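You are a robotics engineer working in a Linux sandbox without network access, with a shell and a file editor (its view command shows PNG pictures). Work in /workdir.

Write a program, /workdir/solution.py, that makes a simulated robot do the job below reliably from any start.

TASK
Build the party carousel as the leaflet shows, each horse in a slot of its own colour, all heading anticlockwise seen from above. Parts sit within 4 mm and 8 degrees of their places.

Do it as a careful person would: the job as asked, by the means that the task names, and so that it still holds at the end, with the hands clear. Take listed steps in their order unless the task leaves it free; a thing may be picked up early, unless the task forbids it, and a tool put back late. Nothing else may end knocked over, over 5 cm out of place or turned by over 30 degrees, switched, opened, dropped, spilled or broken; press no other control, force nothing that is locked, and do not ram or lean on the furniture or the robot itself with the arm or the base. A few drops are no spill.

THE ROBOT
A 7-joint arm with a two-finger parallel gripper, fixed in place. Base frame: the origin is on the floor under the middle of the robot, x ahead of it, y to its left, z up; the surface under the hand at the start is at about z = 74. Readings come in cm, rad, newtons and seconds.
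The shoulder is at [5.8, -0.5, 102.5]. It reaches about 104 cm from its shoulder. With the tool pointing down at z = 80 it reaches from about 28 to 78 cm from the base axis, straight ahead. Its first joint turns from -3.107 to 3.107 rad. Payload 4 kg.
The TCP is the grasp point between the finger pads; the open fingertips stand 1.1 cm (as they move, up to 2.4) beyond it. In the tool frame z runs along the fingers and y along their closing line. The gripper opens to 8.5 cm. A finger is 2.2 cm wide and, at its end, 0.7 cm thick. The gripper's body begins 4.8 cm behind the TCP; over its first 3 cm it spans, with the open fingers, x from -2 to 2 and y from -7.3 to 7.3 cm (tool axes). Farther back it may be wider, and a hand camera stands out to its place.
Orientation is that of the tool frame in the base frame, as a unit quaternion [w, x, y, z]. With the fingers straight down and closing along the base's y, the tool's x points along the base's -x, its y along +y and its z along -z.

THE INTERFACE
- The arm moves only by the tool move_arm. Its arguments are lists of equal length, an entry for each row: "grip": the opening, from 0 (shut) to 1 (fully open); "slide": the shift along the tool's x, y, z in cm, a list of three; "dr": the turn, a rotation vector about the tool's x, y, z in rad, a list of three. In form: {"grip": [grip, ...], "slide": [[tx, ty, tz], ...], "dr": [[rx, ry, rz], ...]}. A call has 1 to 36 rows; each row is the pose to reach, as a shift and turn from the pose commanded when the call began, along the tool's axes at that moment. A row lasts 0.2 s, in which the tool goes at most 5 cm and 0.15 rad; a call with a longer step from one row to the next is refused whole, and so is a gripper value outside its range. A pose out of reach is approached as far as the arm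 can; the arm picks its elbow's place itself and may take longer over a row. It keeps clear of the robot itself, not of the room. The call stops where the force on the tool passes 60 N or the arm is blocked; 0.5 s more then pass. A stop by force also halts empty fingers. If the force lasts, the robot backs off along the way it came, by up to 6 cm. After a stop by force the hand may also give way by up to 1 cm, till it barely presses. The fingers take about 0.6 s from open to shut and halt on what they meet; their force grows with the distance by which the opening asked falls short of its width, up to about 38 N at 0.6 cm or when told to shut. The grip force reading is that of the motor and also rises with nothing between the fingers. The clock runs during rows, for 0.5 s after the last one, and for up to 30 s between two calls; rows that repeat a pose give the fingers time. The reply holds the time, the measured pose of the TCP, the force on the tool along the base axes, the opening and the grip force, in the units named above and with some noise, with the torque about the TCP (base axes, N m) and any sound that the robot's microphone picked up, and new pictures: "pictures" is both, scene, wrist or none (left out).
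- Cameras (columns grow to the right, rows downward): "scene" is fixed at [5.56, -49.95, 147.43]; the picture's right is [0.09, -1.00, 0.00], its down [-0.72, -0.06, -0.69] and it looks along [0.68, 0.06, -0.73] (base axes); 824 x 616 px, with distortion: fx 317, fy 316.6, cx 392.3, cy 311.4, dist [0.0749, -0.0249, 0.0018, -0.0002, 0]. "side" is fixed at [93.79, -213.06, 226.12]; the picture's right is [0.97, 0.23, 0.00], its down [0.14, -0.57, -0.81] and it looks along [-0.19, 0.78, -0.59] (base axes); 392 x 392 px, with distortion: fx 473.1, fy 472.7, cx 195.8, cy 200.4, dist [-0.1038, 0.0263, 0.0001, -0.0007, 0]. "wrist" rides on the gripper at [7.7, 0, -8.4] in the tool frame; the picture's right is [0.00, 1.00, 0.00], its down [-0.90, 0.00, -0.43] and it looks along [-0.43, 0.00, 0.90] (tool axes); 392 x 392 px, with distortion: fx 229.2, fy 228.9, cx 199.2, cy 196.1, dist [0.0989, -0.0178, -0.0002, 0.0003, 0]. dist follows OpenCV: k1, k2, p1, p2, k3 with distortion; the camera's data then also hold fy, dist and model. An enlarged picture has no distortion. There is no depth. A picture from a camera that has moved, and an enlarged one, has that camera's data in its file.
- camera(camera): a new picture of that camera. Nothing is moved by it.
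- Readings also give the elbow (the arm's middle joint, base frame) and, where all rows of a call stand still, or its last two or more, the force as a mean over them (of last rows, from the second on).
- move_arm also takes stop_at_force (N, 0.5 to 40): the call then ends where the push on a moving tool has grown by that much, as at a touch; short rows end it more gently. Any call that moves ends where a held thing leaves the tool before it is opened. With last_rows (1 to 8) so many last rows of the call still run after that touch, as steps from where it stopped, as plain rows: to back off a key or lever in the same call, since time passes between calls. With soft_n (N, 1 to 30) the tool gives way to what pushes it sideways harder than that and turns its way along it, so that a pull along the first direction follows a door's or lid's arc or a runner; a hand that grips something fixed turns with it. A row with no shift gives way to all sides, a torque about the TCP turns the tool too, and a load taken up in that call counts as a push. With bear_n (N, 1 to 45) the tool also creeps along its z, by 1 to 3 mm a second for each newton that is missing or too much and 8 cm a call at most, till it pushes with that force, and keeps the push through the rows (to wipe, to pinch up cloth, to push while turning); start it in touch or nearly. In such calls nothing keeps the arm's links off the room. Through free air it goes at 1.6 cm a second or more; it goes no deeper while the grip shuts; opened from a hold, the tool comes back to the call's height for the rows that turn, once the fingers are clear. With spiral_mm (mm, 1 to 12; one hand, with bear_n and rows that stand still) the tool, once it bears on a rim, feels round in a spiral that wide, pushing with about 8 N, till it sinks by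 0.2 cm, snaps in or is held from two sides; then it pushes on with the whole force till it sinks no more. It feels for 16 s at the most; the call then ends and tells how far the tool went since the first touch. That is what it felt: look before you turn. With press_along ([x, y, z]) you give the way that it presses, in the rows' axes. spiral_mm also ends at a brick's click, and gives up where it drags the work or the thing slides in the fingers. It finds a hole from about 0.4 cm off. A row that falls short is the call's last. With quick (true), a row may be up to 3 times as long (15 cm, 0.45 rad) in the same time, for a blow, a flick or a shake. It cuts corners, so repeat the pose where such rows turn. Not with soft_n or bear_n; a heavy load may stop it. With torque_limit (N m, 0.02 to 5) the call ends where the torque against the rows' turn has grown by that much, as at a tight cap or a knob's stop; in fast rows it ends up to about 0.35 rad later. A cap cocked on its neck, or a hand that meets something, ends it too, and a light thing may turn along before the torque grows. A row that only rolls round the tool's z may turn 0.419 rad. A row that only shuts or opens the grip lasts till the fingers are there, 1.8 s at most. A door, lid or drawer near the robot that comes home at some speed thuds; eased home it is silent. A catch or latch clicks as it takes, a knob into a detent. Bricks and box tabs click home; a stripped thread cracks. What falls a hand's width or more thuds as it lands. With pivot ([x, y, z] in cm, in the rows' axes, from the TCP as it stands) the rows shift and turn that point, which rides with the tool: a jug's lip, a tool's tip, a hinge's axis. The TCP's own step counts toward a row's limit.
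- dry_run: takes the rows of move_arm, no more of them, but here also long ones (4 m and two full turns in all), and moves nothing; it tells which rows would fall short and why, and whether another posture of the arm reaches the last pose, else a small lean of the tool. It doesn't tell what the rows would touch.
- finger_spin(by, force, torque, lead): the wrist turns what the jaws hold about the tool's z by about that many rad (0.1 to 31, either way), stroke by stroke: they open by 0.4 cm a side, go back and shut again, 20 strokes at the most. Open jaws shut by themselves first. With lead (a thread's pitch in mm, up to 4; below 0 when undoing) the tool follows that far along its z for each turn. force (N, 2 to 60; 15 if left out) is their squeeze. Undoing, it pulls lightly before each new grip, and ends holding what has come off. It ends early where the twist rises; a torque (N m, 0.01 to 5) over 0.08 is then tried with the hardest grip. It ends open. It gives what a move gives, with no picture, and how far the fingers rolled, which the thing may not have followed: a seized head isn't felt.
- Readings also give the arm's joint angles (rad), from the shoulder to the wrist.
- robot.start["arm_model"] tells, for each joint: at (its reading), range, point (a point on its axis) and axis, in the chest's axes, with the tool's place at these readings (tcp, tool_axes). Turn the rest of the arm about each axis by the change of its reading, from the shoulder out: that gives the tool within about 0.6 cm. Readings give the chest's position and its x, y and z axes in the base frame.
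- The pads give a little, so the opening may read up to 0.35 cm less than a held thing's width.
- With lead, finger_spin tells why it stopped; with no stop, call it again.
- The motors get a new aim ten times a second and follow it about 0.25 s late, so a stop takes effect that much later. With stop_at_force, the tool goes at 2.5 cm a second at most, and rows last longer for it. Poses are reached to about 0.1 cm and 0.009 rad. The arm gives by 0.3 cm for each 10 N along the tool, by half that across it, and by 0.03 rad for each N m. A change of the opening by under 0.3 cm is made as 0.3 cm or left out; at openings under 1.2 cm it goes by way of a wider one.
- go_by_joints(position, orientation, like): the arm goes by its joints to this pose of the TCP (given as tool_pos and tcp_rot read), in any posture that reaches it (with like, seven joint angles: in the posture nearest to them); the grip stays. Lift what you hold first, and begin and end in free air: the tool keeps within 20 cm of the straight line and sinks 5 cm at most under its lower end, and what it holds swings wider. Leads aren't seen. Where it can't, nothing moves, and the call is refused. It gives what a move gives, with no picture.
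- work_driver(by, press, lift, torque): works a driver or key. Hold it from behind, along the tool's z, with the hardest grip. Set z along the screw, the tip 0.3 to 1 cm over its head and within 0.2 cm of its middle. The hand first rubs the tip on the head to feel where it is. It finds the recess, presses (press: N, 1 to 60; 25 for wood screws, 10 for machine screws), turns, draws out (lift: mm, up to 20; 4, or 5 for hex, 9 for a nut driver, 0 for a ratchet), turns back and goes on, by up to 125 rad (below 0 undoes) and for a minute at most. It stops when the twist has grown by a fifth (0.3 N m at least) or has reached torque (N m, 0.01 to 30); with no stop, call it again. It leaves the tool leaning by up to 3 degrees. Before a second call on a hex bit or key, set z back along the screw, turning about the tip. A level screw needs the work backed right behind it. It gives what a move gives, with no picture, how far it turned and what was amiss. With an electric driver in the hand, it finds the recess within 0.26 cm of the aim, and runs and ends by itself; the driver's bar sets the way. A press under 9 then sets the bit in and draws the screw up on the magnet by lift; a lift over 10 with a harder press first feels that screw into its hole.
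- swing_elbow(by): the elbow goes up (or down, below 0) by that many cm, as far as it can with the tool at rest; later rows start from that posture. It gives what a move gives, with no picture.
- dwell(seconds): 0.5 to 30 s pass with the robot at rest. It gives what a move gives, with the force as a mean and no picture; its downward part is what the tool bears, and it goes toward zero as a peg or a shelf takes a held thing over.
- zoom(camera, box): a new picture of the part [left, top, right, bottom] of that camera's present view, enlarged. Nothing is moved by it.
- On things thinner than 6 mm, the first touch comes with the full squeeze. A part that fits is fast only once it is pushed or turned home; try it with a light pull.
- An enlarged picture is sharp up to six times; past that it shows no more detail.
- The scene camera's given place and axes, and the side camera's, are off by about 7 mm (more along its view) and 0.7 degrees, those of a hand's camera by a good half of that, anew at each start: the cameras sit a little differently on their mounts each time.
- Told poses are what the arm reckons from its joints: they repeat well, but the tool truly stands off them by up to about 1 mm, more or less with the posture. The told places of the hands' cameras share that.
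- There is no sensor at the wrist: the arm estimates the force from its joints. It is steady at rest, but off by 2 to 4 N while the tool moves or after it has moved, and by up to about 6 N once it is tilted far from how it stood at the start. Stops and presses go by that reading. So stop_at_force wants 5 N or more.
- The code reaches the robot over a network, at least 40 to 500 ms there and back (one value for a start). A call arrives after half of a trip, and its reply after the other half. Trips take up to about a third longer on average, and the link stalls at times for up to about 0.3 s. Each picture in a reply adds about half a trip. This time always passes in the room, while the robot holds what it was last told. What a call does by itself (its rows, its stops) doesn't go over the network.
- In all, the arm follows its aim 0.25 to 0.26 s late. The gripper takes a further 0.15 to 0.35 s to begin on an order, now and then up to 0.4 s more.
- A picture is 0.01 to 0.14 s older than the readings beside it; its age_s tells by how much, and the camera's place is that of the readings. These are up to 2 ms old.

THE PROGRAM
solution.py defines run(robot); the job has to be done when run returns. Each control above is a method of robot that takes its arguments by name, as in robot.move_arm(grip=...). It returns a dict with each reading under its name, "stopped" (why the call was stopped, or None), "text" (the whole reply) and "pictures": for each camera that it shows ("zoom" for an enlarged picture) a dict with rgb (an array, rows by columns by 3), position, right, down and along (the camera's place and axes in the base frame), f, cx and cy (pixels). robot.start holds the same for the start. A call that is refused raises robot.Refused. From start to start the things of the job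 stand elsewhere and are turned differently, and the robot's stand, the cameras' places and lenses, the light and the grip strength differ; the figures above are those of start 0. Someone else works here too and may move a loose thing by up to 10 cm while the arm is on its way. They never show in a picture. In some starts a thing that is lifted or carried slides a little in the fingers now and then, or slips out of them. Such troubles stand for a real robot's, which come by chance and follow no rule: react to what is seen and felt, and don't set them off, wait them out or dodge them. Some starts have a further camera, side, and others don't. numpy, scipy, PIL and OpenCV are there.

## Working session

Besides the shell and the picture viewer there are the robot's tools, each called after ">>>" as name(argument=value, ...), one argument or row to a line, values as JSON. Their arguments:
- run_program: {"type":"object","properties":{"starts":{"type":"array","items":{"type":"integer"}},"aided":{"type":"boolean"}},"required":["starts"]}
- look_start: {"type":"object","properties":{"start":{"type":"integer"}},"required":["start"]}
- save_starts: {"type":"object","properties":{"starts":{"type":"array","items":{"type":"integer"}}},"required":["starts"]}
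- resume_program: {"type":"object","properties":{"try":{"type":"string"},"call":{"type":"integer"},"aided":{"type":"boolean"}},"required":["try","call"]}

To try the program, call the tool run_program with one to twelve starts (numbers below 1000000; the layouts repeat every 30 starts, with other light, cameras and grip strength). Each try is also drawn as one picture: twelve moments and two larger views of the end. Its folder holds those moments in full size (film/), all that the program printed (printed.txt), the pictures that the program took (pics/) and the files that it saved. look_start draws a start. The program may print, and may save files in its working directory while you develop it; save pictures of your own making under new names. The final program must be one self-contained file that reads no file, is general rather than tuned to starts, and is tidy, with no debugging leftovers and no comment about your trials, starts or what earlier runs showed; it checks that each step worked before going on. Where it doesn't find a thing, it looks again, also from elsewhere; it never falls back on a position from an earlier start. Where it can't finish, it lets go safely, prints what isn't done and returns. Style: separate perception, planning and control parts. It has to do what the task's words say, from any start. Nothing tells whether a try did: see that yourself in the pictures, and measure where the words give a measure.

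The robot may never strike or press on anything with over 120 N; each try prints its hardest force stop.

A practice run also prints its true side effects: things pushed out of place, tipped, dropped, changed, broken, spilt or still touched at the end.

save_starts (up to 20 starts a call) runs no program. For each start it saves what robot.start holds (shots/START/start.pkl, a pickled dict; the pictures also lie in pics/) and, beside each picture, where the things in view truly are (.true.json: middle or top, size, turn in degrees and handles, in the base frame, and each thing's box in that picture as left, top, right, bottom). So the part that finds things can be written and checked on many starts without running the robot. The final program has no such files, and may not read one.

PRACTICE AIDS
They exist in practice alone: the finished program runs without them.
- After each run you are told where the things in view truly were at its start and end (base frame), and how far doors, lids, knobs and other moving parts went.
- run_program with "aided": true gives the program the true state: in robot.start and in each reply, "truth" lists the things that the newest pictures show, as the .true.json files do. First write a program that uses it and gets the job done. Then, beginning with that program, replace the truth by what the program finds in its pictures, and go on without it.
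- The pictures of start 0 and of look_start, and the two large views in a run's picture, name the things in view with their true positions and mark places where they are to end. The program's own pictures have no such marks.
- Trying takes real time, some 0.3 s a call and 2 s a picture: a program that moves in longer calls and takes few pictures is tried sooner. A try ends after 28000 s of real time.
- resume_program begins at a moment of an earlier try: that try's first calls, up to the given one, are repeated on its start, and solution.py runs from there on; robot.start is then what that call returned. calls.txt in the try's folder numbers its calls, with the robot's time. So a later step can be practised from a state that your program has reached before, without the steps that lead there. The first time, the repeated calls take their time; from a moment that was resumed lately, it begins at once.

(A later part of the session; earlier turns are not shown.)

```bash
cd /workdir; ls dev tmp; wc -l dev/*.py; cat dev/p0_head.py dev/p1_geometry.py dev/p2_shapes.py
```

```text
dev:
p0_head.py
p1_geometry.py
p2_shapes.py
p3_camera.py
p4_finding.py
p4b_strays.py
p5_arm.py
p6_planner.py
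p7_control.py
p8_scout.py
p9_job.py

tmp:
__pycache__
a.png
b.png
base_lib.py
build.py
col.py
dev_solution.py
dr.py
drops
e0.pkl
e1.pkl
ev.py
ev2.py
ev2s.py
f1.py
f2.py
f3.py
f4.py
f5.py
fallback_016.py
final.py
g1.py
g2.py
g3.py
g4.py
g5.py
g6.py
g7.py
geo.py
harness.py
inject.py
lay.py
lean.py
lib.py
m.py
mont.py
n.py
o1.txt
o2.txt
p1.py
p2.py
p3.py
replay.py
rl.py
s1.py
states_014_start13.pkl
states_014_start14.pkl
states_014_start16.pkl
states_014_start17.pkl
states_014_start18.pkl
states_014_start4.pkl
states_014_start5.pkl
states_014_start6.pkl
states_014_start7.pkl
states_014_start9.pkl
t.py
t2.py
t3.py
v1.py
v2.py
v3.py
w1.py
wb.py
wb2.py
wm.npy
world16.pkl
world17.pkl
    16 dev/p0_head.py
   163 dev/p1_geometry.py
   159 dev/p2_shapes.py
   312 dev/p3_camera.py
   289 dev/p4_finding.py
   114 dev/p4b_strays.py
   118 dev/p5_arm.py
   279 dev/p6_planner.py
   121 dev/p7_control.py
   216 dev/p8_scout.py
   288 dev/p9_job.py
  2075 total
"""Builds the party carousel in the order of its leaflet.

Lengths are in cm, angles in rad, forces in N. A pose is a 4 x 4 matrix in the
robot's base frame unless its name says otherwise. The file has five parts:
geometry, the shapes of the parts, perception, planning, control and the job.
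"""
import functools
import itertools
from collections import namedtuple

import cv2
import numpy as np
from scipy.ndimage import gaussian_filter
from scipy.spatial import ConvexHull, cKDTree
from scipy.spatial.transform import Rotation


# =============================================================================
# Geometry
# =============================================================================

UP = np.array([0.0, 0.0, 1.0])


def turn(vector):
    """The rotation matrix of a rotation vector."""
    return cv2.Rodrigues(np.asarray(vector, float))[0]


def turn_vector(rotation):
    return Rotation.from_matrix(rotation).as_rotvec()


def frame(origin=(0, 0, 0), rotation=None, yaw=0.0):
    pose = np.eye(4)
    pose[:3, :3] = turn(UP * yaw) if rotation is None else rotation
    pose[:3, 3] = origin
    return pose


def inverse(pose):
    return np.linalg.inv(pose)


def apply(pose, points):
    return np.asarray(points, float) @ pose[:3, :3].T + pose[:3, 3]


def shifted(pose, shift):
    return frame(pose[:3, 3] + shift, pose[:3, :3])


def nudged(pose, twist, about):
    """The pose turned by twist[3:] about a point and shifted by twist[:3]."""
    rotation = turn(twist[3:])
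    return frame(about + twist[:3] - rotation @ about, rotation) @ pose


def unit(vector):
    vector = np.asarray(vector, float)
    return vector / np.maximum(np.linalg.norm(vector, axis=-1, keepdims=True), 1e-12)


def wrap(angle, period=2 * np.pi):
    return (angle + period / 2) % period - period / 2


def yaw_of(pose):
    return np.arctan2(pose[1, 0], pose[0, 0])


def lean_of(pose):
    """The angle between the pose's z axis and the vertical."""
    return np.arccos(np.clip(pose[2, 2], -1, 1))


def gap(first, second):
    """The distance and the angle between two poses."""
    return (np.linalg.norm(first[:3, 3] - second[:3, 3]),
            np.linalg.norm(turn_vector(first[:3, :3].T @ second[:3, :3])))


def close(first, second):
    distance, angle = gap(first, second)
    return distance < 1.5 and angle < 0.3


class Mesh:
    """Coloured triangles, with the edges that can show in a picture."""

    def __init__(self, *solids):
        triangles = np.concatenate([solid[0] for solid in solids])
        colours = np.concatenate([solid[1] for solid in solids])
        normals = np.cross(triangles[:, 1] - triangles[:, 0], triangles[:, 2] - triangles[:, 0])
        solid = np.linalg.norm(normals, axis=1) > 1e-7
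        self.triangles, self.colours, self.normals = triangles[solid], colours[solid], unit(normals[solid])
        corners = self.triangles.reshape(-1, 3)
        self.centre = (corners.min(0) + corners.max(0)) / 2
        self.radius = np.linalg.norm(corners - self.centre, axis=1).max()
        ids = np.unique(corners.round(5) + 0.0, axis=0, return_inverse=True)[1].reshape(-1, 3)
        users = {}
        for face, corner in itertools.product(range(len(ids)), range(3)):
            key = frozenset((ids[face, corner], ids[face, (corner + 1) % 3]))
            users.setdefault(key, []).append((face, corner))
        face, corner, other = np.array([(*used[0], used[-1][0]) for used in users.values()]).T
        self.edges = np.stack([self.triangles[face, corner], self.triangles[face, (corner + 1) % 3]], 1)
        self.sides = np.c_[face, other]
        self.sharp = ((face == other) | (self.colours[face] != self.colours[other])
                      | ((self.normals[face] * self.normals[other]).sum(1) < 0.85))

    def skin(self, spacing):
        """Points all over the surface, about that far apart."""
        points = []
        for corners in self.triangles:
            apex, *foot = np.roll(corners, -np.linalg.norm(corners - np.roll(corners, 1, 0), axis=1).argmin() - 1, 0)
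            for share in np.linspace(0, 1, int(np.linalg.norm(foot - apex, axis=1).max() / spacing) + 2):
                first, last = apex + share * (foot - apex)
                points.append(np.linspace(first, last, int(np.linalg.norm(last - first) / spacing) + 2))
        points = np.concatenate(points)
        return points[np.unique(np.rint(points / spacing * 1.6), axis=0, return_index=True)[1]]


def circle(radius, z, count=32):
    angles = np.arange(count) * 2 * np.pi / count
    return np.c_[radius * np.cos(angles), radius * np.sin(angles), np.full(count, float(z))]


def oblong(half_x, half_y, z, count=4):
    """A rectangle's rim: its corners, or as many points as a circle that it is joined to."""
    if count == 4:
        rim = np.array([[1, -1], [1, 1], [-1, 1], [-1, -1]], float)
    else:
        rim = circle(1, 0, count)[:, :2]
        rim /= np.abs(rim).max(1, keepdims=True)
    return np.c_[rim * [half_x, half_y], np.full(count, float(z))]


def loft(rings, colour):
    """The skin over rings listed up the outside. colour is broadcast to (bands, points of a ring)."""
    low, high = np.array(rings[:-1]), np.array(rings[1:])
    low_next, high_next = np.roll(low, -1, 1), np.roll(high, -1, 1)
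    triangles = np.concatenate([np.stack([low, low_next, high_next], 2), np.stack([low, high_next, high], 2)])
    return triangles.reshape(-1, 3, 3), np.tile(np.broadcast_to(colour, low.shape[:2]).ravel(), 2)


def lathe(profile, colour, count=32):
    return loft([circle(radius, z, count) for radius, z in profile], colour)


def stack(profile, colour):
    return loft([oblong(*section) for section in profile], colour)


def block(half_x, half_y, low, high, colour):
    return stack([(0, 0, low), (half_x, half_y, low), (half_x, half_y, high), (0, 0, high)], colour)


def plate(outline, half_thickness, colour):
    """An outline, anticlockwise in (x, z), given thickness along y."""
    outline = np.array(outline, float)
    left, ears = list(range(len(outline))), []
    while len(left) > 2:
        for k in range(len(left)):
            ear = [left[k - 2], left[k - 1], left[k]]
            (ax, az), (bx, bz) = outline[ear[1:]] - outline[ear[0]]
            corners = outline[ear].astype(np.float32)
            if ax * bz > az * bx and all(cv2.pointPolygonTest(corners, outline[i].tolist(), False) < 0
                                         for i in left if i not in ear):
                break
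        ears.append(ear)
        left.remove(ear[1])
    front, back = (np.insert(outline, 1, y, 1) for y in (-half_thickness, half_thickness))
    triangles = np.concatenate([front[ears], back[ears][:, ::-1], loft([back, front], colour)[0]])
    return triangles, np.full(len(triangles), colour)


def placed(solid, pose):
    return apply(pose, solid[0]), solid[1]



# =============================================================================
# Shapes: the parts, the fixtures and the hand
# =============================================================================

TABLE_TOP = 74.0
TABLE, CREAM, GOLD, WOOD, RED, PINK, GREEN, BLUE, DARK, MOTLEY, ANY = range(11)
QUARTER = np.pi / 2

# Where the fingers may take a part: its width there, the stretch of its axis, how much less this
# hold is liked and, where it has flats, their breadth and the directions of closing.
Hold = namedtuple("Hold", "width low high cost breadth closings", defaults=(0.0, 0.0, None))

# Where a part goes on another: its pose there, into how many equal turns a full one divides
# (0 where it is round) and how deep it goes in.
Seat = namedtuple("Seat", "pose turns depth")


class Kind:
    """A sort of thing. Its frame stands in the middle of its foot.

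    turns: how often it looks the same in a full turn, 0 if always. core: the height and radius of
    a level disc inside it. grain: the size of its coarse features. lying: its other ways to rest.
    """

    def __init__(self, name, solids, turns, core, grain, holds=(), lying=()):
        self.name, self.mesh, self.turns = name, Mesh(*solids), turns
        self.core, self.grain, self.holds = core, grain, holds
        self.rests = [np.eye(4)]
        for rotation in lying:
            offset = rotation @ UP * core[0]
            self.rests.append(frame((-offset[0], -offset[1], -(self.skin @ rotation[2]).min()), rotation))

    def skin(self):
        return self.mesh.skin(max(0.3, self.grain / 2))


def on_side(roll=0.0, droop=0.0):
    """A thing laid down with its top toward x, rolled about its own axis."""
    return turn([0, QUARTER + droop, 0]) @ turn(UP * roll)


def stripes(count):
    return np.where(np.arange(4 * count) // 4 % 2, CREAM, RED)


def socket(outer, inner, low, high, colour):
    (outer_x, outer_y), (inner_x, inner_y) = outer, inner
    return stack([(outer_x, outer_y, low), (outer_x, outer_y, high), (inner_x + 0.115, inner_y + 0.115, high),
                  (inner_x, inner_y, high - 0.2), (inner_x, inner_y, low)], colour)


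SLOTS = [Seat(frame(yaw=k * np.pi / 3) @ frame((7.4, 0, 1.8), yaw=QUARTER), 1, 1.2) for k in range(6)]
SLOT_COLOURS = [PINK, BLUE, GREEN] * 2
RINGS = [Seat(frame(yaw=(k + 0.5) * QUARTER) @ frame((6.4, 0, 0.5)), 0, 0.7) for k in range(4)]
STALLS = [Seat(frame((x, y, 1.0)), 2, 1.4) for x in (-9, 0, 9) for y in (-3.2, 3.2)]
COLUMN_SEAT = Seat(frame((0, 0, 1.9)), 4, 1.6)
DECK_SEAT = Seat(frame((0, 0, 9.95)), 4, 4.05)
POST_SEAT = Seat(frame((0, 0, 11.85)), 4, 2.15)
CANOPY_SEAT = Seat(frame((0, 0, 4.25)), 0, 1.5)
FLAG_SEAT = Seat(frame((0, 0, 3.2)), 0, 1.2)

BASE = Kind("base", [
    lathe([(10.52, 1.0), (10.52, 1.2), (10.5, 1.57), (10.33, 1.8), (0, 1.8)], [[GOLD]] + 3 * [[CREAM]], 96),
    socket((1.84, 1.84), (1.04, 1.04), 1.8, 3.5, GOLD),
    *[placed(socket((1.243, 0.835), (0.74, 0.335), 0, 1.19, colour), slot.pose)
      for slot, colour in zip(SLOTS, SLOT_COLOURS)]], 2, (1.7, 9.5), 0.7)

DECK = Kind("deck", [
    loft([circle(0, 0, 96), circle(9.85, 0, 96), circle(9.85, 0.5, 96), circle(9.72, 0.5, 96), circle(2, 0.5, 96),
          circle(2, 1.9, 96), oblong(1.04, 1.04, 1.9, 96), oblong(1.04, 1.04, 0, 96)],
         [[CREAM], [GOLD], [GOLD], [CREAM], [GOLD], [GOLD], [GOLD]]),
    *[placed(lathe([(2.1, 0), (2.1, 0.7), (1.88, 0.7), (1.785, 0.54), (1.785, 0)], GOLD), ring.pose)
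      for ring in RINGS]], 4, (0.4, 9.0), 0.5, [Hold(4.0, 0.7, 1.9)])

COLUMN = Kind("column", [
    block(1, 1, 0, 1.6, WOOD), lathe([(0, 1.6), (1.8, 1.6), (1.8, 9.95), (0, 9.95)], stripes(8)),
    stack([(1, 1, 9.95), (1, 1, 13.62), (0.8, 0.8, 14), (0, 0, 14)], WOOD)], 4, (6, 1.2), 0.4,
    [Hold(2.0, 10.6, 13.6, 0, 2.0, (0, QUARTER, np.pi, -QUARTER)), Hold(3.6, 6.2, 9.9, 0.4), Hold(3.6, 1.9, 6.2, 1.0)],
    [on_side(k * QUARTER / 3) for k in range(3)])

HORSE_OUTLINE = [
    (-2.95, 4.18), (-2.45, 3.86), (-2.32, 4.86), (-2.14, 4.98), (-2.13, 4.45), (-1.74, 3.85), (-1.75, 2.84),
    (-1.27, 2.84), (-1.13, 3.67), (-0.78, 4.02), (0.86, 4.02), (0.85, 2.92), (1.33, 2.93), (1.56, 4.02),
    (2.26, 3.97), (2.44, 3.34), (2.86, 3.45), (2.75, 4.43), (1.83, 4.76), (2.12, 5.99), (2.71, 5.74), (2.96, 6.06),
    (2.35, 6.9), (1.95, 7.21), (1.72, 7.62), (1.36, 6.8), (0.57, 5.65), (-0.82, 5.65), (-2.35, 5.72), (-2.85, 5.2)]

HORSES = {colour: Kind(name + " horse", [
    plate(HORSE_OUTLINE, 0.3, colour), block(0.7, 0.3, 0, 1.78, GOLD), block(0.37, 0.3, 1.78, 4.03, GOLD),
    block(0.37, 0.3, 5.66, 9.22, GOLD), placed(block(0.72, 0.32, 4.83, 5.67, CREAM), frame((-0.14, 0, 0)))],
    1, (4.6, 0), 0.3, [Hold(0.74, 7.85, 9.2, 0, 0.6, (0, np.pi)), Hold(0.6, 7.3, 9.2, 0.8, 0.7, (QUARTER, -QUARTER))],
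    [on_side(QUARTER), on_side(-QUARTER)]) for colour, name in ((PINK, "pink"), (BLUE, "blue"), (GREEN, "green"))}

JAR = Kind("jar", [
    lathe([(0, 0), (1.56, 0), (1.69, 0.13), (1.69, 3.26), (1.7, 4.07), (1.55, 4.17), (0, 4.2)],
          3 * [[MOTLEY]] + 3 * [[GOLD]])], 0, (2.1, 1.1), 0.4, [Hold(3.39, 1.3, 4.1)], [on_side()])

POST = Kind("post", [
    lathe([(0, 0), (1.8, 0), (1.8, 5.4), (1.71, 5.5), (0.6, 5.5), (0.6, 6.68), (0.45, 6.9), (0, 6.9)],
          4 * [[GOLD]] + 3 * [[WOOD]])], 0, (2.8, 1.2), 0.4, [Hold(3.6, 2.2, 5.4)], [on_side()])

CANOPY = Kind("canopy", [
    lathe([(0, 0), (6.9, 0), (6.9, 0.58), (1.6, 2.93)], stripes(16), 64),
    lathe([(1.6, 2.93), (1.6, 4.39), (0.78, 4.39), (0.635, 4.17), (0.635, 3), (0, 3)], GOLD, 64)],
    8, (0.5, 6.0), 0.5, [Hold(3.2, 3.1, 4.39)])

FLAG = Kind("flag", [
    lathe([(0, 0), (0.48, 0), (0.58, 0.2), (0.58, 1.19), (0.9, 1.19), (0.9, 2.6), (0.25, 2.6), (0.25, 6), (0, 6)], GOLD),
    plate([(0.2, 4.3), (2.71, 5.1), (0.2, 5.9)], 0.105, GOLD)], 1, (1.9, 0.3), 0.3, [Hold(1.8, 1.42, 2.6)],
    [on_side(roll) for roll in (1.3, -1.3)])

RACK = Kind("rack", [block(13, 5.5, 0, 1, WOOD), *[
    placed(socket((1.17, 0.76), (0.76, 0.34), 0, 1.4, WOOD), stall.pose) for stall in STALLS]], 2, (0.9, 4.5), 0.9)

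HOLDER = Kind("holder", [
    block(6.47, 2.97, 0, 0.78, WOOD), placed(socket((1.6, 1.6), (1.06, 1.06), 0.78, 2.2, WOOD), frame((-3.5, 0, 0))),
    placed(lathe([(1.2, 0.78), (1.2, 2), (0.72, 2), (0.72, 0.78)], WOOD), frame((3.5, 0, 0)))], 1, (0.7, 2.3), 0.5)

LEAFLET = Kind("leaflet", [
    plate([(-7.4, 0), (11.9, 0), (11.9, 0.2), (-7, 0.2), (7.7, 27.8), (7.5, 27.8)], 21.1, CREAM)], 1, (14, 0), 2.0)

WIDEST = 8.5


def fingertip(opening):
    """How far the fingertips stand beyond the TCP."""
    return np.sqrt(5.68 ** 2 - (opening / 2 - 0.54) ** 2) - 3.2


def beads(start, end, radius):
    """A rod as a string of balls, each a row of x, y, z and radius."""
    count = int(np.linalg.norm(np.subtract(end, start)) / max(radius, 0.4)) + 2
    return np.c_[np.linspace(start, end, count), np.full(count, radius)]


def moved_beads(pose, balls):
    return np.c_[apply(pose, balls[:, :3]), balls[:, 3]]


@functools.cache
def hand_beads(opening):
    """The fingers, the gripper's body, the camera and the wrist, in the tool frame."""
    tip, pad = fingertip(opening), opening / 2
    knuckle = np.interp(opening, [0, 4, WIDEST], [5.5, 6.1, 6.3]), np.interp(opening, [0, WIDEST], [-6.3, -8.7])
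    rods = [((-1.05, pad + y, tip - 0.05), (1.05, pad + y, tip - 0.05), 0.05) for y in (0.05, 0.65)]
    rods += [((x, pad + 0.36, tip - 0.36), (x, pad + 0.36, tip - 3.7), 0.36) for x in (-0.75, 0, 0.75)]
    for side in (-1, 1):
        rods += [((0.55 * side, pad + 0.65, tip - 1.6), (0.55 * side, pad + 0.9, tip - 3.5), 0.6),
                 ((0.6 * side, pad + 1.0, tip - 3.5), (0.6 * side, pad + 2.4, tip - 5.1), 0.8),
                 ((0.6 * side, pad + 2.5, tip - 5.1), (0.6 * side, *knuckle), 0.9),
                 ((1.2 * side, pad + 0.8, tip - 4.5), (1.2 * side, 1.3, -7.7), 0.8)]
    rods += [((0, *knuckle), (0, 1.5, -8.3), 1.4), ((0, 2.2, -8.4), (0, 0, -8.4), 2.1),
             ((5, 2.5, -16), (5, 0, -16), 2.8)]
    half = np.concatenate([beads(*rod) for rod in rods])
    middle = [beads((0, 0, -12), (0, 0, -31), 4.6), beads((4, 0, -12), (8.4, 0, -10.4), 2.0),
              beads((-4.2, 0, -10), (-4.2, 0, -12), 2.5)]
    return np.concatenate([half, half * [1, -1, 1, 1], *middle])
```

```bash
cd /workdir; cat dev/p3_camera.py dev/p4b_strays.py
```

```text
# =============================================================================
# Perception: cameras, colours and the fitting of shapes to pictures
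# =============================================================================

# For each colour: its hue, the spread of that hue and the range of its saturation.
HUES = {TABLE: (216, 24, 0.18, 0.60), BLUE: (215, 16, 0.44, 1.5), GOLD: (44, 8, 0.30, 1.5),
        WOOD: (29, 7, 0.25, 0.80), RED: (354, 10, 0.50, 1.5), PINK: (332, 12, 0.19, 0.66),
        GREEN: (130, 28, 0.20, 1.5)}

# How a camera may render cream: as most do, warmer or cooler.
CASTS = [(1.08, 1.0, 0.88), (1.23, 1.0, 0.79), (0.96, 1.0, 0.98)]


def likeness(rgb, white):
    """How much each pixel looks like each colour, from 0 to 1, along a new last axis."""
    balanced = (rgb / np.array(white, np.float32)).astype(np.float32).reshape(-1, 1, 3)
    hue, saturation, value = cv2.cvtColor(balanced, cv2.COLOR_RGB2HSV).reshape(-1, 3).T

    def rise(x, at, width):
        return np.clip((x - at) / width + 0.5, 0, 1)

    like = np.zeros((len(hue), ANY + 1), np.float32)
    lit = rise(value, 22, 20)
    for colour, (middle, spread, least, most) in HUES.items():
        like[:, colour] = (np.exp(-0.5 * (wrap(hue - middle, 360) / spread) ** 2) * lit
                           * rise(saturation, least, 0.14) * rise(-saturation, -most, 0.14))
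    glaring = rise(rgb.reshape(-1, 3).min(1), 205, 30)
    like[:, TABLE] *= 1 - glaring
    like[:, CREAM] = np.maximum(rise(-saturation, -0.2, 0.16) * rise(value, 55, 40), glaring)
    like[:, DARK] = rise(-value, -60, 40) * rise(-saturation, -0.4, 0.3)
    like[:, MOTLEY] = 1 - like[:, TABLE]
    like[:, ANY] = 1
    return like.reshape(*rgb.shape[:-1], -1)


class Mount:
    """By how much a camera truly sits off its told place, in its own axes, and how it renders cream."""

    def __init__(self, spread):
        self.twist = np.zeros(6)
        self.spread = np.array(spread, float)
        self.white = CASTS[0]

    def balance(self, views, base_pose):
        """Takes the camera's colour cast from the base's top and from the table round it."""
        tints = []
        for ring, own in ((circle(4.5, 1.8), (1, 1, 1)), (circle(13, 0), (0.8, 1, 1.29))):
            points, samples = apply(base_pose, ring), []
            for view in views:
                pixels = view.project(points)
                samples += list(view.rgb[view.index(pixels[view.shows(pixels) & ~view.blocked(points)])])
            if len(samples) > 12:
                tints.append(np.median([rgb / max(rgb[1], 1) for rgb in samples], axis=0) / own)
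        if tints:
            self.white = tuple(np.clip(np.mean(tints, axis=0), (0.88, 1, 0.68), (1.36, 1, 1.08)))


class View:
    """A picture with the camera that took it and the robot's links, as balls, at that moment."""

    def __init__(self, picture, mount, links=np.zeros((0, 4))):
        self.rgb = np.asarray(picture["rgb"], np.float32)
        self.size = np.array(self.rgb.shape[1::-1])
        axes = np.array([picture["right"], picture["down"], picture["along"]], float).T
        self.told = frame(picture["position"], Rotation.from_matrix(axes).as_matrix())
        self.focal = np.array([picture["f"], picture.get("fy", picture["f"])], float)
        self.middle = np.array([picture["cx"], picture["cy"]], float) - 0.5
        self.distortion = np.array(picture.get("dist", np.zeros(5)), float)
        self.mount = mount
        self.links = links[np.linalg.norm(links[:, :3] - self.told[:3, 3], axis=1) > links[:, 3] + 2]
        self._colours = {}

    @property
    def pose(self):
        return self.told @ frame(self.mount.twist[:3], turn(self.mount.twist[3:]))

    @property
    def colours(self):
        white = self.mount.white
        if white not in self._colours:
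            self._colours = {white: likeness(cv2.GaussianBlur(self.rgb, (0, 0), 0.6), white)}
        return self._colours[white]

    def loosen(self, spread):
        """Gives the view a mount of its own, so that a fit may shift its camera by about that much. Gives the mount."""
        white, self.told = self.mount.white, self.pose
        self.mount = Mount([spread] * 3 + [1e-4] * 3)
        self.mount.white = white
        return self.mount

    def project(self, points):
        """The pixels of points; far outside the picture for those that the lens can't show."""
        local = apply(inverse(self.pose), points)
        flat = local[..., :2] / np.maximum(local[..., 2:], 1e-3)
        x, y = np.moveaxis(np.clip(flat, -3, 3), -1, 0)
        k1, k2, p1, p2, k3 = self.distortion
        r2 = x * x + y * y
        radial = np.where(r2 < 3.2, 1 + r2 * (k1 + r2 * (k2 + r2 * k3)), 9)
        bent = np.stack([x * radial + 2 * p1 * x * y + p2 * (r2 + 2 * x * x),
                         y * radial + 2 * p2 * x * y + p1 * (r2 + 2 * y * y)], -1)
        return bent * self.focal + self.middle

    def shows(self, pixels, border=2):
        return ((pixels >= border) & (pixels <= self.size - 1 - border)).all(-1)

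    def on_level(self, pixels, z):
        """Where the pixels' rays meet the level z."""
        flat = ((np.asarray(pixels, float) - self.middle) / self.focal).reshape(-1, 1, 2)
        flat = cv2.undistortPoints(flat, np.eye(3), self.distortion).reshape(-1, 2)
        pose = self.pose
        rays = np.c_[flat, np.ones(len(flat))] @ pose[:3, :3].T
        return pose[:3, 3] + rays * ((z - pose[2, 3]) / np.minimum(rays[:, 2], -1e-3))[:, None]

    def blocked(self, points):
        """Which points lie behind the robot's own links."""
        eye = self.pose[:3, 3]
        rays, balls = (points - eye).astype(np.float32), (self.links[:, :3] - eye).astype(np.float32)
        along = unit(rays).astype(np.float32) @ balls.T
        grazing = np.sqrt((balls ** 2).sum(1) - self.links[:, 3] ** 2).astype(np.float32)
        return ((along > grazing) & (along < np.linalg.norm(rays, axis=1, keepdims=True))).any(1)

    def pixel_size(self, points):
        return np.linalg.norm(points - self.told[:3, 3], axis=-1) / self.focal[0]

    def index(self, pixels):
        """The rows and columns nearest to pixels."""
        return tuple(np.clip(np.rint(pixels[..., k]), 0, self.size[k] - 1).astype(int) for k in (1, 0))


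def cast(eye, points, bodies):
    """For rays from the eye through the points: the share of the way to the first hit, and its colour."""
    rays = (points - eye).astype(np.float32)
    directions = unit(rays)
    nearness, colours = np.zeros(len(rays)), np.full(len(rays), ANY)
    for mesh, pose in bodies:
        centre = apply(pose, mesh.centre) - eye
        reach = np.linalg.norm(centre)
        near = np.arange(len(rays))
        if reach > mesh.radius:
            near = near[directions @ centre > np.sqrt(reach ** 2 - mesh.radius ** 2)]
        if not len(near):
            continue
        corners = apply(pose, mesh.triangles) - eye
        duals = np.cross(np.roll(corners, -1, 1), np.roll(corners, -2, 1))
        volume = (duals[:, 0] * corners[:, 0]).sum(1)
        facing = volume < -1e-9
        if not facing.any():
            continue
        duals = (duals[facing] / volume[facing, None, None]).astype(np.float32)
        a, b, c = (rays[near] @ duals[:, k].T for k in range(3))
        hits = np.where(np.minimum(np.minimum(a, b), c) >= -1e-5, a + b + c, 0)
        first = hits.argmax(1)
        hit = hits[np.arange(len(near)), first]
        nearer = hit > nearness[near]
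        nearness[near[nearer]] = hit[nearer]
        colours[near[nearer]] = mesh.colours[facing][first[nearer]]
    return 1 / np.maximum(nearness, 1e-9), colours


Outline = namedtuple("Outline", "points across left right")


def outline(view, mesh, pose, others, count=300, apart=0.0):
    """Points on a body's edges that the view shows, in the body's frame, with the colours on their sides.

    across leads from each point to where its right colour lies, at least `apart` off.
    """
    eye = view.pose[:3, 3]
    local_eye = apply(inverse(pose), eye)
    facing = ((local_eye - mesh.triangles[:, 0]) * mesh.normals).sum(1)[mesh.sides] > 0
    edges = mesh.edges[(mesh.sharp & facing.any(1)) | (facing[:, 0] != facing[:, 1])]
    ends = view.project(apply(pose, edges))
    edges = edges[(ends.max(1) > 0).all(1) & (ends.min(1) < view.size).all(1)]
    lengths = np.linalg.norm(np.diff(unit(edges - local_eye), axis=1)[:, 0], axis=1)
    total = np.cumsum(np.r_[0, lengths])
    count = int(min(count, total[-1] * view.focal[0] / 2))
    at = (np.arange(count) + 0.5) / max(count, 1) * total[-1]
    index = np.searchsorted(total, at) - 1
    start, along = edges[index, 0], edges[index, 1] - edges[index, 0]
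    points = start + along * ((at - total[index]) / lengths[index])[:, None]
    world = apply(pose, points)
    across = unit(np.cross(along, points - local_eye)) * np.maximum(1.8 * view.pixel_size(world), apart)[:, None]
    probes = np.concatenate([world, apply(pose, points - across), apply(pose, points + across)])
    share, colours = cast(eye, probes, [(mesh, pose), *others])
    share, (_, left, right) = share.reshape(3, -1), colours.reshape(3, -1)
    seen = ((1 - share[0]) * np.linalg.norm(world - eye, axis=1) < 0.05) & view.shows(view.project(world))
    seen[seen] = ~view.blocked(probes.reshape(3, -1, 3)[:, seen].reshape(-1, 3)).reshape(3, -1).any(0)
    return Outline(points[seen], across[seen], left[seen], right[seen])


def side_likeness(like, own, opposite):
    """How well colours suit a side; where the side's colour is unknown, it has to differ from the opposite one."""
    rows = np.arange(len(own))
    return np.where((own == ANY)[:, None], 1 - like[rows, :, opposite], like[rows, :, own])


Matches = namedtuple("Matches", "points pixels normals weights colours")


def match_edges(view, line, pose, reach):
    """Seeks each outline point's edge in the picture, up to `reach` cm across it."""
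    world = apply(pose, line.points)
    pixels = view.project(world)
    ahead = view.project(apply(pose, line.points + line.across)) - pixels
    along = np.cross(line.across @ pose[:3, :3].T, unit(world - view.pose[:3, 3]))
    normals = unit((view.project(world + along) - pixels) @ [[0, 1], [-1, 0]])
    normals *= np.sign((normals * ahead).sum(1, keepdims=True))
    span = max(reach / np.median(view.pixel_size(world)), 2.5)
    step = max(1.0, span / 14)
    offsets = np.arange(-np.ceil(span / step) - 3, np.ceil(span / step) + 4) * step
    spots = (pixels[:, None] + normals[:, None] * offsets[:, None]).astype(np.float32)
    image = cv2.GaussianBlur(view.rgb, (0, 0), 0.6 * step)
    profile = cv2.remap(image, spots, None, cv2.INTER_LINEAR, borderMode=cv2.BORDER_REPLICATE)
    like = likeness(profile, view.mount.white)
    left = side_likeness(like, line.left, line.right)
    right = side_likeness(like, line.right, line.left)
    suits = np.maximum(left[:, :-6], left[:, 1:-5]) * np.maximum(right[:, 5:-1], right[:, 6:])
    slope = np.linalg.norm(profile[:, 2:] - profile[:, :-2], axis=2)[:, 1:-1]
    before, here, after = slope[:, :-2], slope[:, 1:-1], slope[:, 2:]
    peak = (here >= before) & (here > after) & (here > 7)
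    score = peak * here / (here + 25) * (0.08 + suits) * np.exp(-0.5 * (offsets[3:-3] / span) ** 2)
    rows, best = np.arange(len(pixels)), score.argmax(1)
    before, here, after = before[rows, best], here[rows, best], after[rows, best]
    offset = offsets[3:-3][best] + step * 0.5 * (after - before) / np.maximum(2 * here - before - after, 1e-6)
    weights = score[rows, best] * np.where(line.left != line.right, 1, 0.4)
    return Matches(line.points, pixels + normals * offset[:, None], normals, weights, np.c_[line.left, line.right])


def misfit(view, matches, pose):
    return ((view.project(apply(pose, matches.points)) - matches.pixels) * matches.normals).sum(1)


def spreads(shift=(0, 0, 0), tilt=0.0, spin=0.0):
    """Twists, one a row, by which a pose may be off: shifts along x, y, z, tilts and a spin about z."""
    twists = np.diag([*shift, tilt, tilt, spin]).astype(float)
    return twists[twists.any(1)]


class Guess:
    """A body's pose as it is being fitted. It may move along `freedoms`, each row a likely amount."""

    def __init__(self, mesh, pose, freedoms, about=None):
        self.mesh, self.start, self.freedoms = mesh, pose, np.reshape(freedoms, (-1, 6))
        self.about = apply(pose, mesh.centre) if about is None else about
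        self.amounts = np.zeros(len(self.freedoms))
        self.agreement, self.count = 0.0, 0
        self.covariance = np.eye(len(self.amounts))

    @property
    def pose(self):
        return nudged(self.start, self.amounts @ self.freedoms, self.about)

    def judge(self, findings):
        """Notes how many edge points were sought and, colour by colour alike, what share was found."""
        found, colours = [np.zeros(0, bool)], [np.zeros((0, 2), int)]
        for view, matches, size in findings:
            telling = matches.colours[:, 0] != matches.colours[:, 1]
            close = np.abs(misfit(view, matches, self.pose)) < max(1.0, 0.05 / size)
            found.append((close & (matches.weights > 0.15))[telling])
            colours.append(matches.colours[telling])
        found, colours = np.concatenate(found), np.concatenate(colours)
        groups = [found[(colours == colour).any(1)] for colour in np.unique(self.mesh.colours)]
        weights = np.array([min(len(group), 20) for group in groups])
        self.count = len(found)
        shares = [group.mean() if len(group) else 0 for group in groups]
        self.agreement = weights @ shares / max(weights.sum(), 12)

    def doubt(self, point):
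        """The standard deviations along x, y and z of a point that rides with the body."""
        moves = self.freedoms[:, :3] + np.cross(self.freedoms[:, 3:], point - self.about)
        return np.sqrt(np.diag(moves.T @ self.covariance @ moves))


def fit(views, guesses, others, reaches=(0.5, 0.25, 0.1, 0.04), mounts=(), count=300):
    """Moves the guesses, and the given camera mounts, till their edges lie on those of the pictures."""
    unknowns = [(guess.amounts, np.ones(len(guess.amounts))) for guess in guesses]
    unknowns += [(mount.twist, mount.spread) for mount in mounts]
    bounds = np.cumsum([0] + [len(values) for values, _ in unknowns])
    pairs = []
    for reach in reaches:
        pairs = []
        for view, (k, guess) in itertools.product(views, enumerate(guesses)):
            rest = others + [(other.mesh, other.pose) for other in guesses if other is not guess]
            line = outline(view, guess.mesh, guess.pose, rest, count)
            if len(line.points) >= 6:
                size = np.median(view.pixel_size(apply(guess.pose, line.points)))
                moving = [k] + [len(guesses) + m for m, mount in enumerate(mounts) if mount is view.mount]
                pairs.append((view, guess, match_edges(view, line, guess.pose, reach), size, moving))
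        for share in (0.8, 0.4, 0.25):
            normal = np.eye(bounds[-1])
            pull = -np.concatenate([values / scale for values, scale in unknowns])
            for view, guess, matches, size, moving in pairs:
                errors = misfit(view, matches, guess.pose)
                jacobian = np.zeros((len(errors), bounds[-1]))
                for k in moving:
                    values, scale = unknowns[k]
                    for i in range(len(values)):
                        values[i] += 1e-3 * scale[i]
                        jacobian[:, bounds[k] + i] = (misfit(view, matches, guess.pose) - errors) * 1e3
                        values[i] -= 1e-3 * scale[i]
                width = max(share * reach / size, 0.7)
                weights = matches.weights / (1 + (errors / width) ** 2) ** 2 / (1 + (0.03 / size) ** 2)
                normal += jacobian.T @ (jacobian * weights[:, None])
                pull -= jacobian.T @ (errors * weights)
            covariance = np.linalg.inv(normal)
            for k, (values, scale) in enumerate(unknowns):
                values += (covariance @ pull)[bounds[k]:bounds[k + 1]] * scale
    for k, guess in enumerate(guesses):
        guess.covariance = covariance[bounds[k]:bounds[k + 1], bounds[k]:bounds[k + 1]]
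        guess.judge([(view, matches, size) for view, owner, matches, size, _ in pairs if owner is guess])
    return pairs


# =============================================================================
# Perception: parts that have fallen and may rest anywhere, in any attitude
# =============================================================================

def foreseen(view, tabletop):
    """For each pixel: how far off lies what it ought to show, and the colour of that, ANY where it is unknown."""
    step, eye = view.size[0] // 196, view.pose[:3, 3]
    pixels = np.stack(np.meshgrid(*(np.arange(step / 2 - 0.5, size, step) for size in view.size)), -1)
    depths, colours = [], []
    for ground in np.array_split(view.on_level(pixels, TABLE_TOP), 12):
        share, colour = cast(eye, ground, tabletop.bodies())
        colour[(colour == ANY) & (beyond(tabletop.edge, ground) < -0.5)] = TABLE
        printed = cast(eye, ground, [leaflet.body for leaflet in tabletop.of_kind(LEAFLET)])[1] != ANY
        colours.append(np.where(printed | view.blocked(ground), ANY, colour))
        depths.append(np.minimum(share, 1) * np.linalg.norm(ground - eye, axis=1))
    return [cv2.resize(np.concatenate(values).reshape(pixels.shape[:2]).astype(np.float32), view.size.tolist(),
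                       interpolation=cv2.INTER_NEAREST) for values in (depths, colours)]


def surprises(view, expected, sought):
    """For each pixel and sought colour: how much it shows that colour unforeseen, and whether it could tell."""
    reach = 2 * int(0.25 / view.pixel_size(view.on_level(view.middle, TABLE_TOP)[0]) + 1) + 1
    near = np.stack([cv2.dilate((expected == colour).astype(np.uint8), np.ones((reach, reach)))
                     for colour in range(ANY + 1)], -1)
    explained = view.colours * near
    novel = 1 - explained.max(-1)
    groups = [(RED, CREAM) if colour in (RED, CREAM) else (colour,) for colour in sought]
    shown = np.stack([view.colours[..., group].max(-1) * novel for group in groups], -1)
    masked = np.stack([explained[..., (*group, ANY)].max(-1) for group in groups], -1)
    return shown, np.maximum(1 - masked, shown)


class Traces:
    """How strongly some views show each of a kind's colours, unforeseen, in the cells of the space round a point."""

    STEP, REACH, HEIGHT = 0.5, 27, 28

    def __init__(self, views, kind, tabletop, middle):
        self.kind, sought = kind, np.unique(kind.mesh.colours)
        self.shape = (np.array([2 * self.REACH, 2 * self.REACH, self.HEIGHT]) / self.STEP).astype(int)
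        self.corner = np.array([middle[0] - self.REACH, middle[1] - self.REACH, TABLE_TOP - self.STEP])
        self.cells = self.corner + (np.indices(self.shape).reshape(3, -1).T + 0.5) * self.STEP
        total, count = np.zeros((2, len(self.cells), len(sought)), np.float32)
        for view in views:
            depth, expected = foreseen(view, tabletop)
            shown, telling = surprises(view, expected, sought)
            pixels = view.project(self.cells)
            index = view.index(pixels)
            seen = view.shows(pixels) & (np.linalg.norm(self.cells - view.pose[:3, 3], axis=1) < depth[index] + 0.2)
            total, count = total + shown[index] * seen[:, None], count + telling[index] * seen[:, None]
        strength = (total / np.maximum(count + 0.5, 2.5)).reshape(*self.shape, -1)
        self.strength = np.pad(strength[1:-1, 1:-1, 1:-1], [(1, 1)] * 3 + [(0, 0)])
        self.anchor = UP * kind.core[0]
        mesh, chance = kind.mesh, np.random.default_rng(0)
        areas = np.linalg.norm(np.cross(*(mesh.triangles[:, 1:] - mesh.triangles[:, :1]).swapaxes(0, 1)), axis=1)
        faces = chance.choice(len(areas), 160, p=areas / areas.sum())
        self.points = np.einsum("fk,fkd->fd", chance.dirichlet([1, 1, 1], 160), mesh.triangles[faces]) - self.anchor
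        self.channels = np.searchsorted(sought, mesh.colours[faces])

    def score(self, places, rotations, count=160):
        """How well the kind suits the traces with its core at the places and in the rotations, broadcast together."""
        points = places[..., None, :] + self.points[:count] @ np.swapaxes(rotations, -1, -2)
        x, y, z = np.moveaxis(np.clip(((points - self.corner) / self.STEP).astype(int), 0, self.shape - 1), -1, 0)
        return self.strength[x, y, z, self.channels[:count]].mean(-1)

    def hot_spots(self, count):
        """The cells round the likeliest places of the kind's core."""
        heat = gaussian_filter(self.strength.max(-1) ** 2, self.kind.mesh.radius / 4 / self.STEP).ravel()
        for _ in range(count):
            distances = np.linalg.norm(self.cells - self.cells[heat.argmax()], axis=1)
            near = np.flatnonzero(distances < 0.5 * self.kind.mesh.radius + 1.5)
            yield self.cells[near[np.argsort(-heat[near])[:600:5]]]
            heat[distances < self.kind.mesh.radius] = 0

    def leads(self, count):
        """The poses that suit the traces best and differ from each other."""
        chance = np.random.default_rng(0)
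        attitudes = Rotation.from_quat(chance.normal(size=(2500 if self.kind.turns == 1 else 500, 4))).as_matrix()
        starts = []
        for cells in self.hot_spots(3):
            scores = np.array([self.score(cell, attitudes, 50) for cell in cells])
            starts += [(cells[scores[:, k].argmax()], attitudes[k]) for k in np.argsort(-scores.max(0))[:24]]
        places, rotations = map(np.array, zip(*starts))
        rows = np.arange(len(places))
        for scale in np.geomspace(1, 0.2, 14):
            steps = chance.normal(size=(40, 6)) * scale * (np.arange(40) > 0)[:, None]
            places = places[:, None] + 0.4 * steps[:, :3]
            rotations = Rotation.from_rotvec(0.14 * steps[:, 3:]).as_matrix() @ rotations[:, None]
            scores = self.score(places, rotations)
            places, rotations = places[rows, scores.argmax(1)], rotations[rows, scores.argmax(1)]
        poses = []
        for k in np.argsort(-scores.max(1)):
            pose = frame(places[k] - rotations[k] @ self.anchor, rotations[k])
            if scores[k].max() > 0.15 and not any(alike(self.kind, pose, other, 0.8, 0.3) for other in poses):
                poses.append(pose)
        return poses[:count]


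def alike(kind, first, second, distance, angle):
    """Whether a thing looks the same at two poses, to within a distance at its core and an angle."""
    between = inverse(first) @ second
    spin = wrap(yaw_of(between), 2 * np.pi / kind.turns) if kind.turns else 0.0
    core = UP * kind.core[0]
    return np.linalg.norm(apply(between, core) - core) < distance and np.hypot(lean_of(between), spin) < angle


def free_fit(views, kind, pose, others, shift, swing, mounts=()):
    """Fits a thing that may be off a pose every way, by about that shift and that swing."""
    axes = pose[:3, :3].T if kind.turns else pose[:3, :2].T
    guess = Guess(kind.mesh, pose, [*spreads([shift] * 3), *np.c_[0 * axes, swing * axes]])
    fit(views, [guess], others, np.geomspace(1.5 * shift, 0.05, 5), mounts)
    return guess
```

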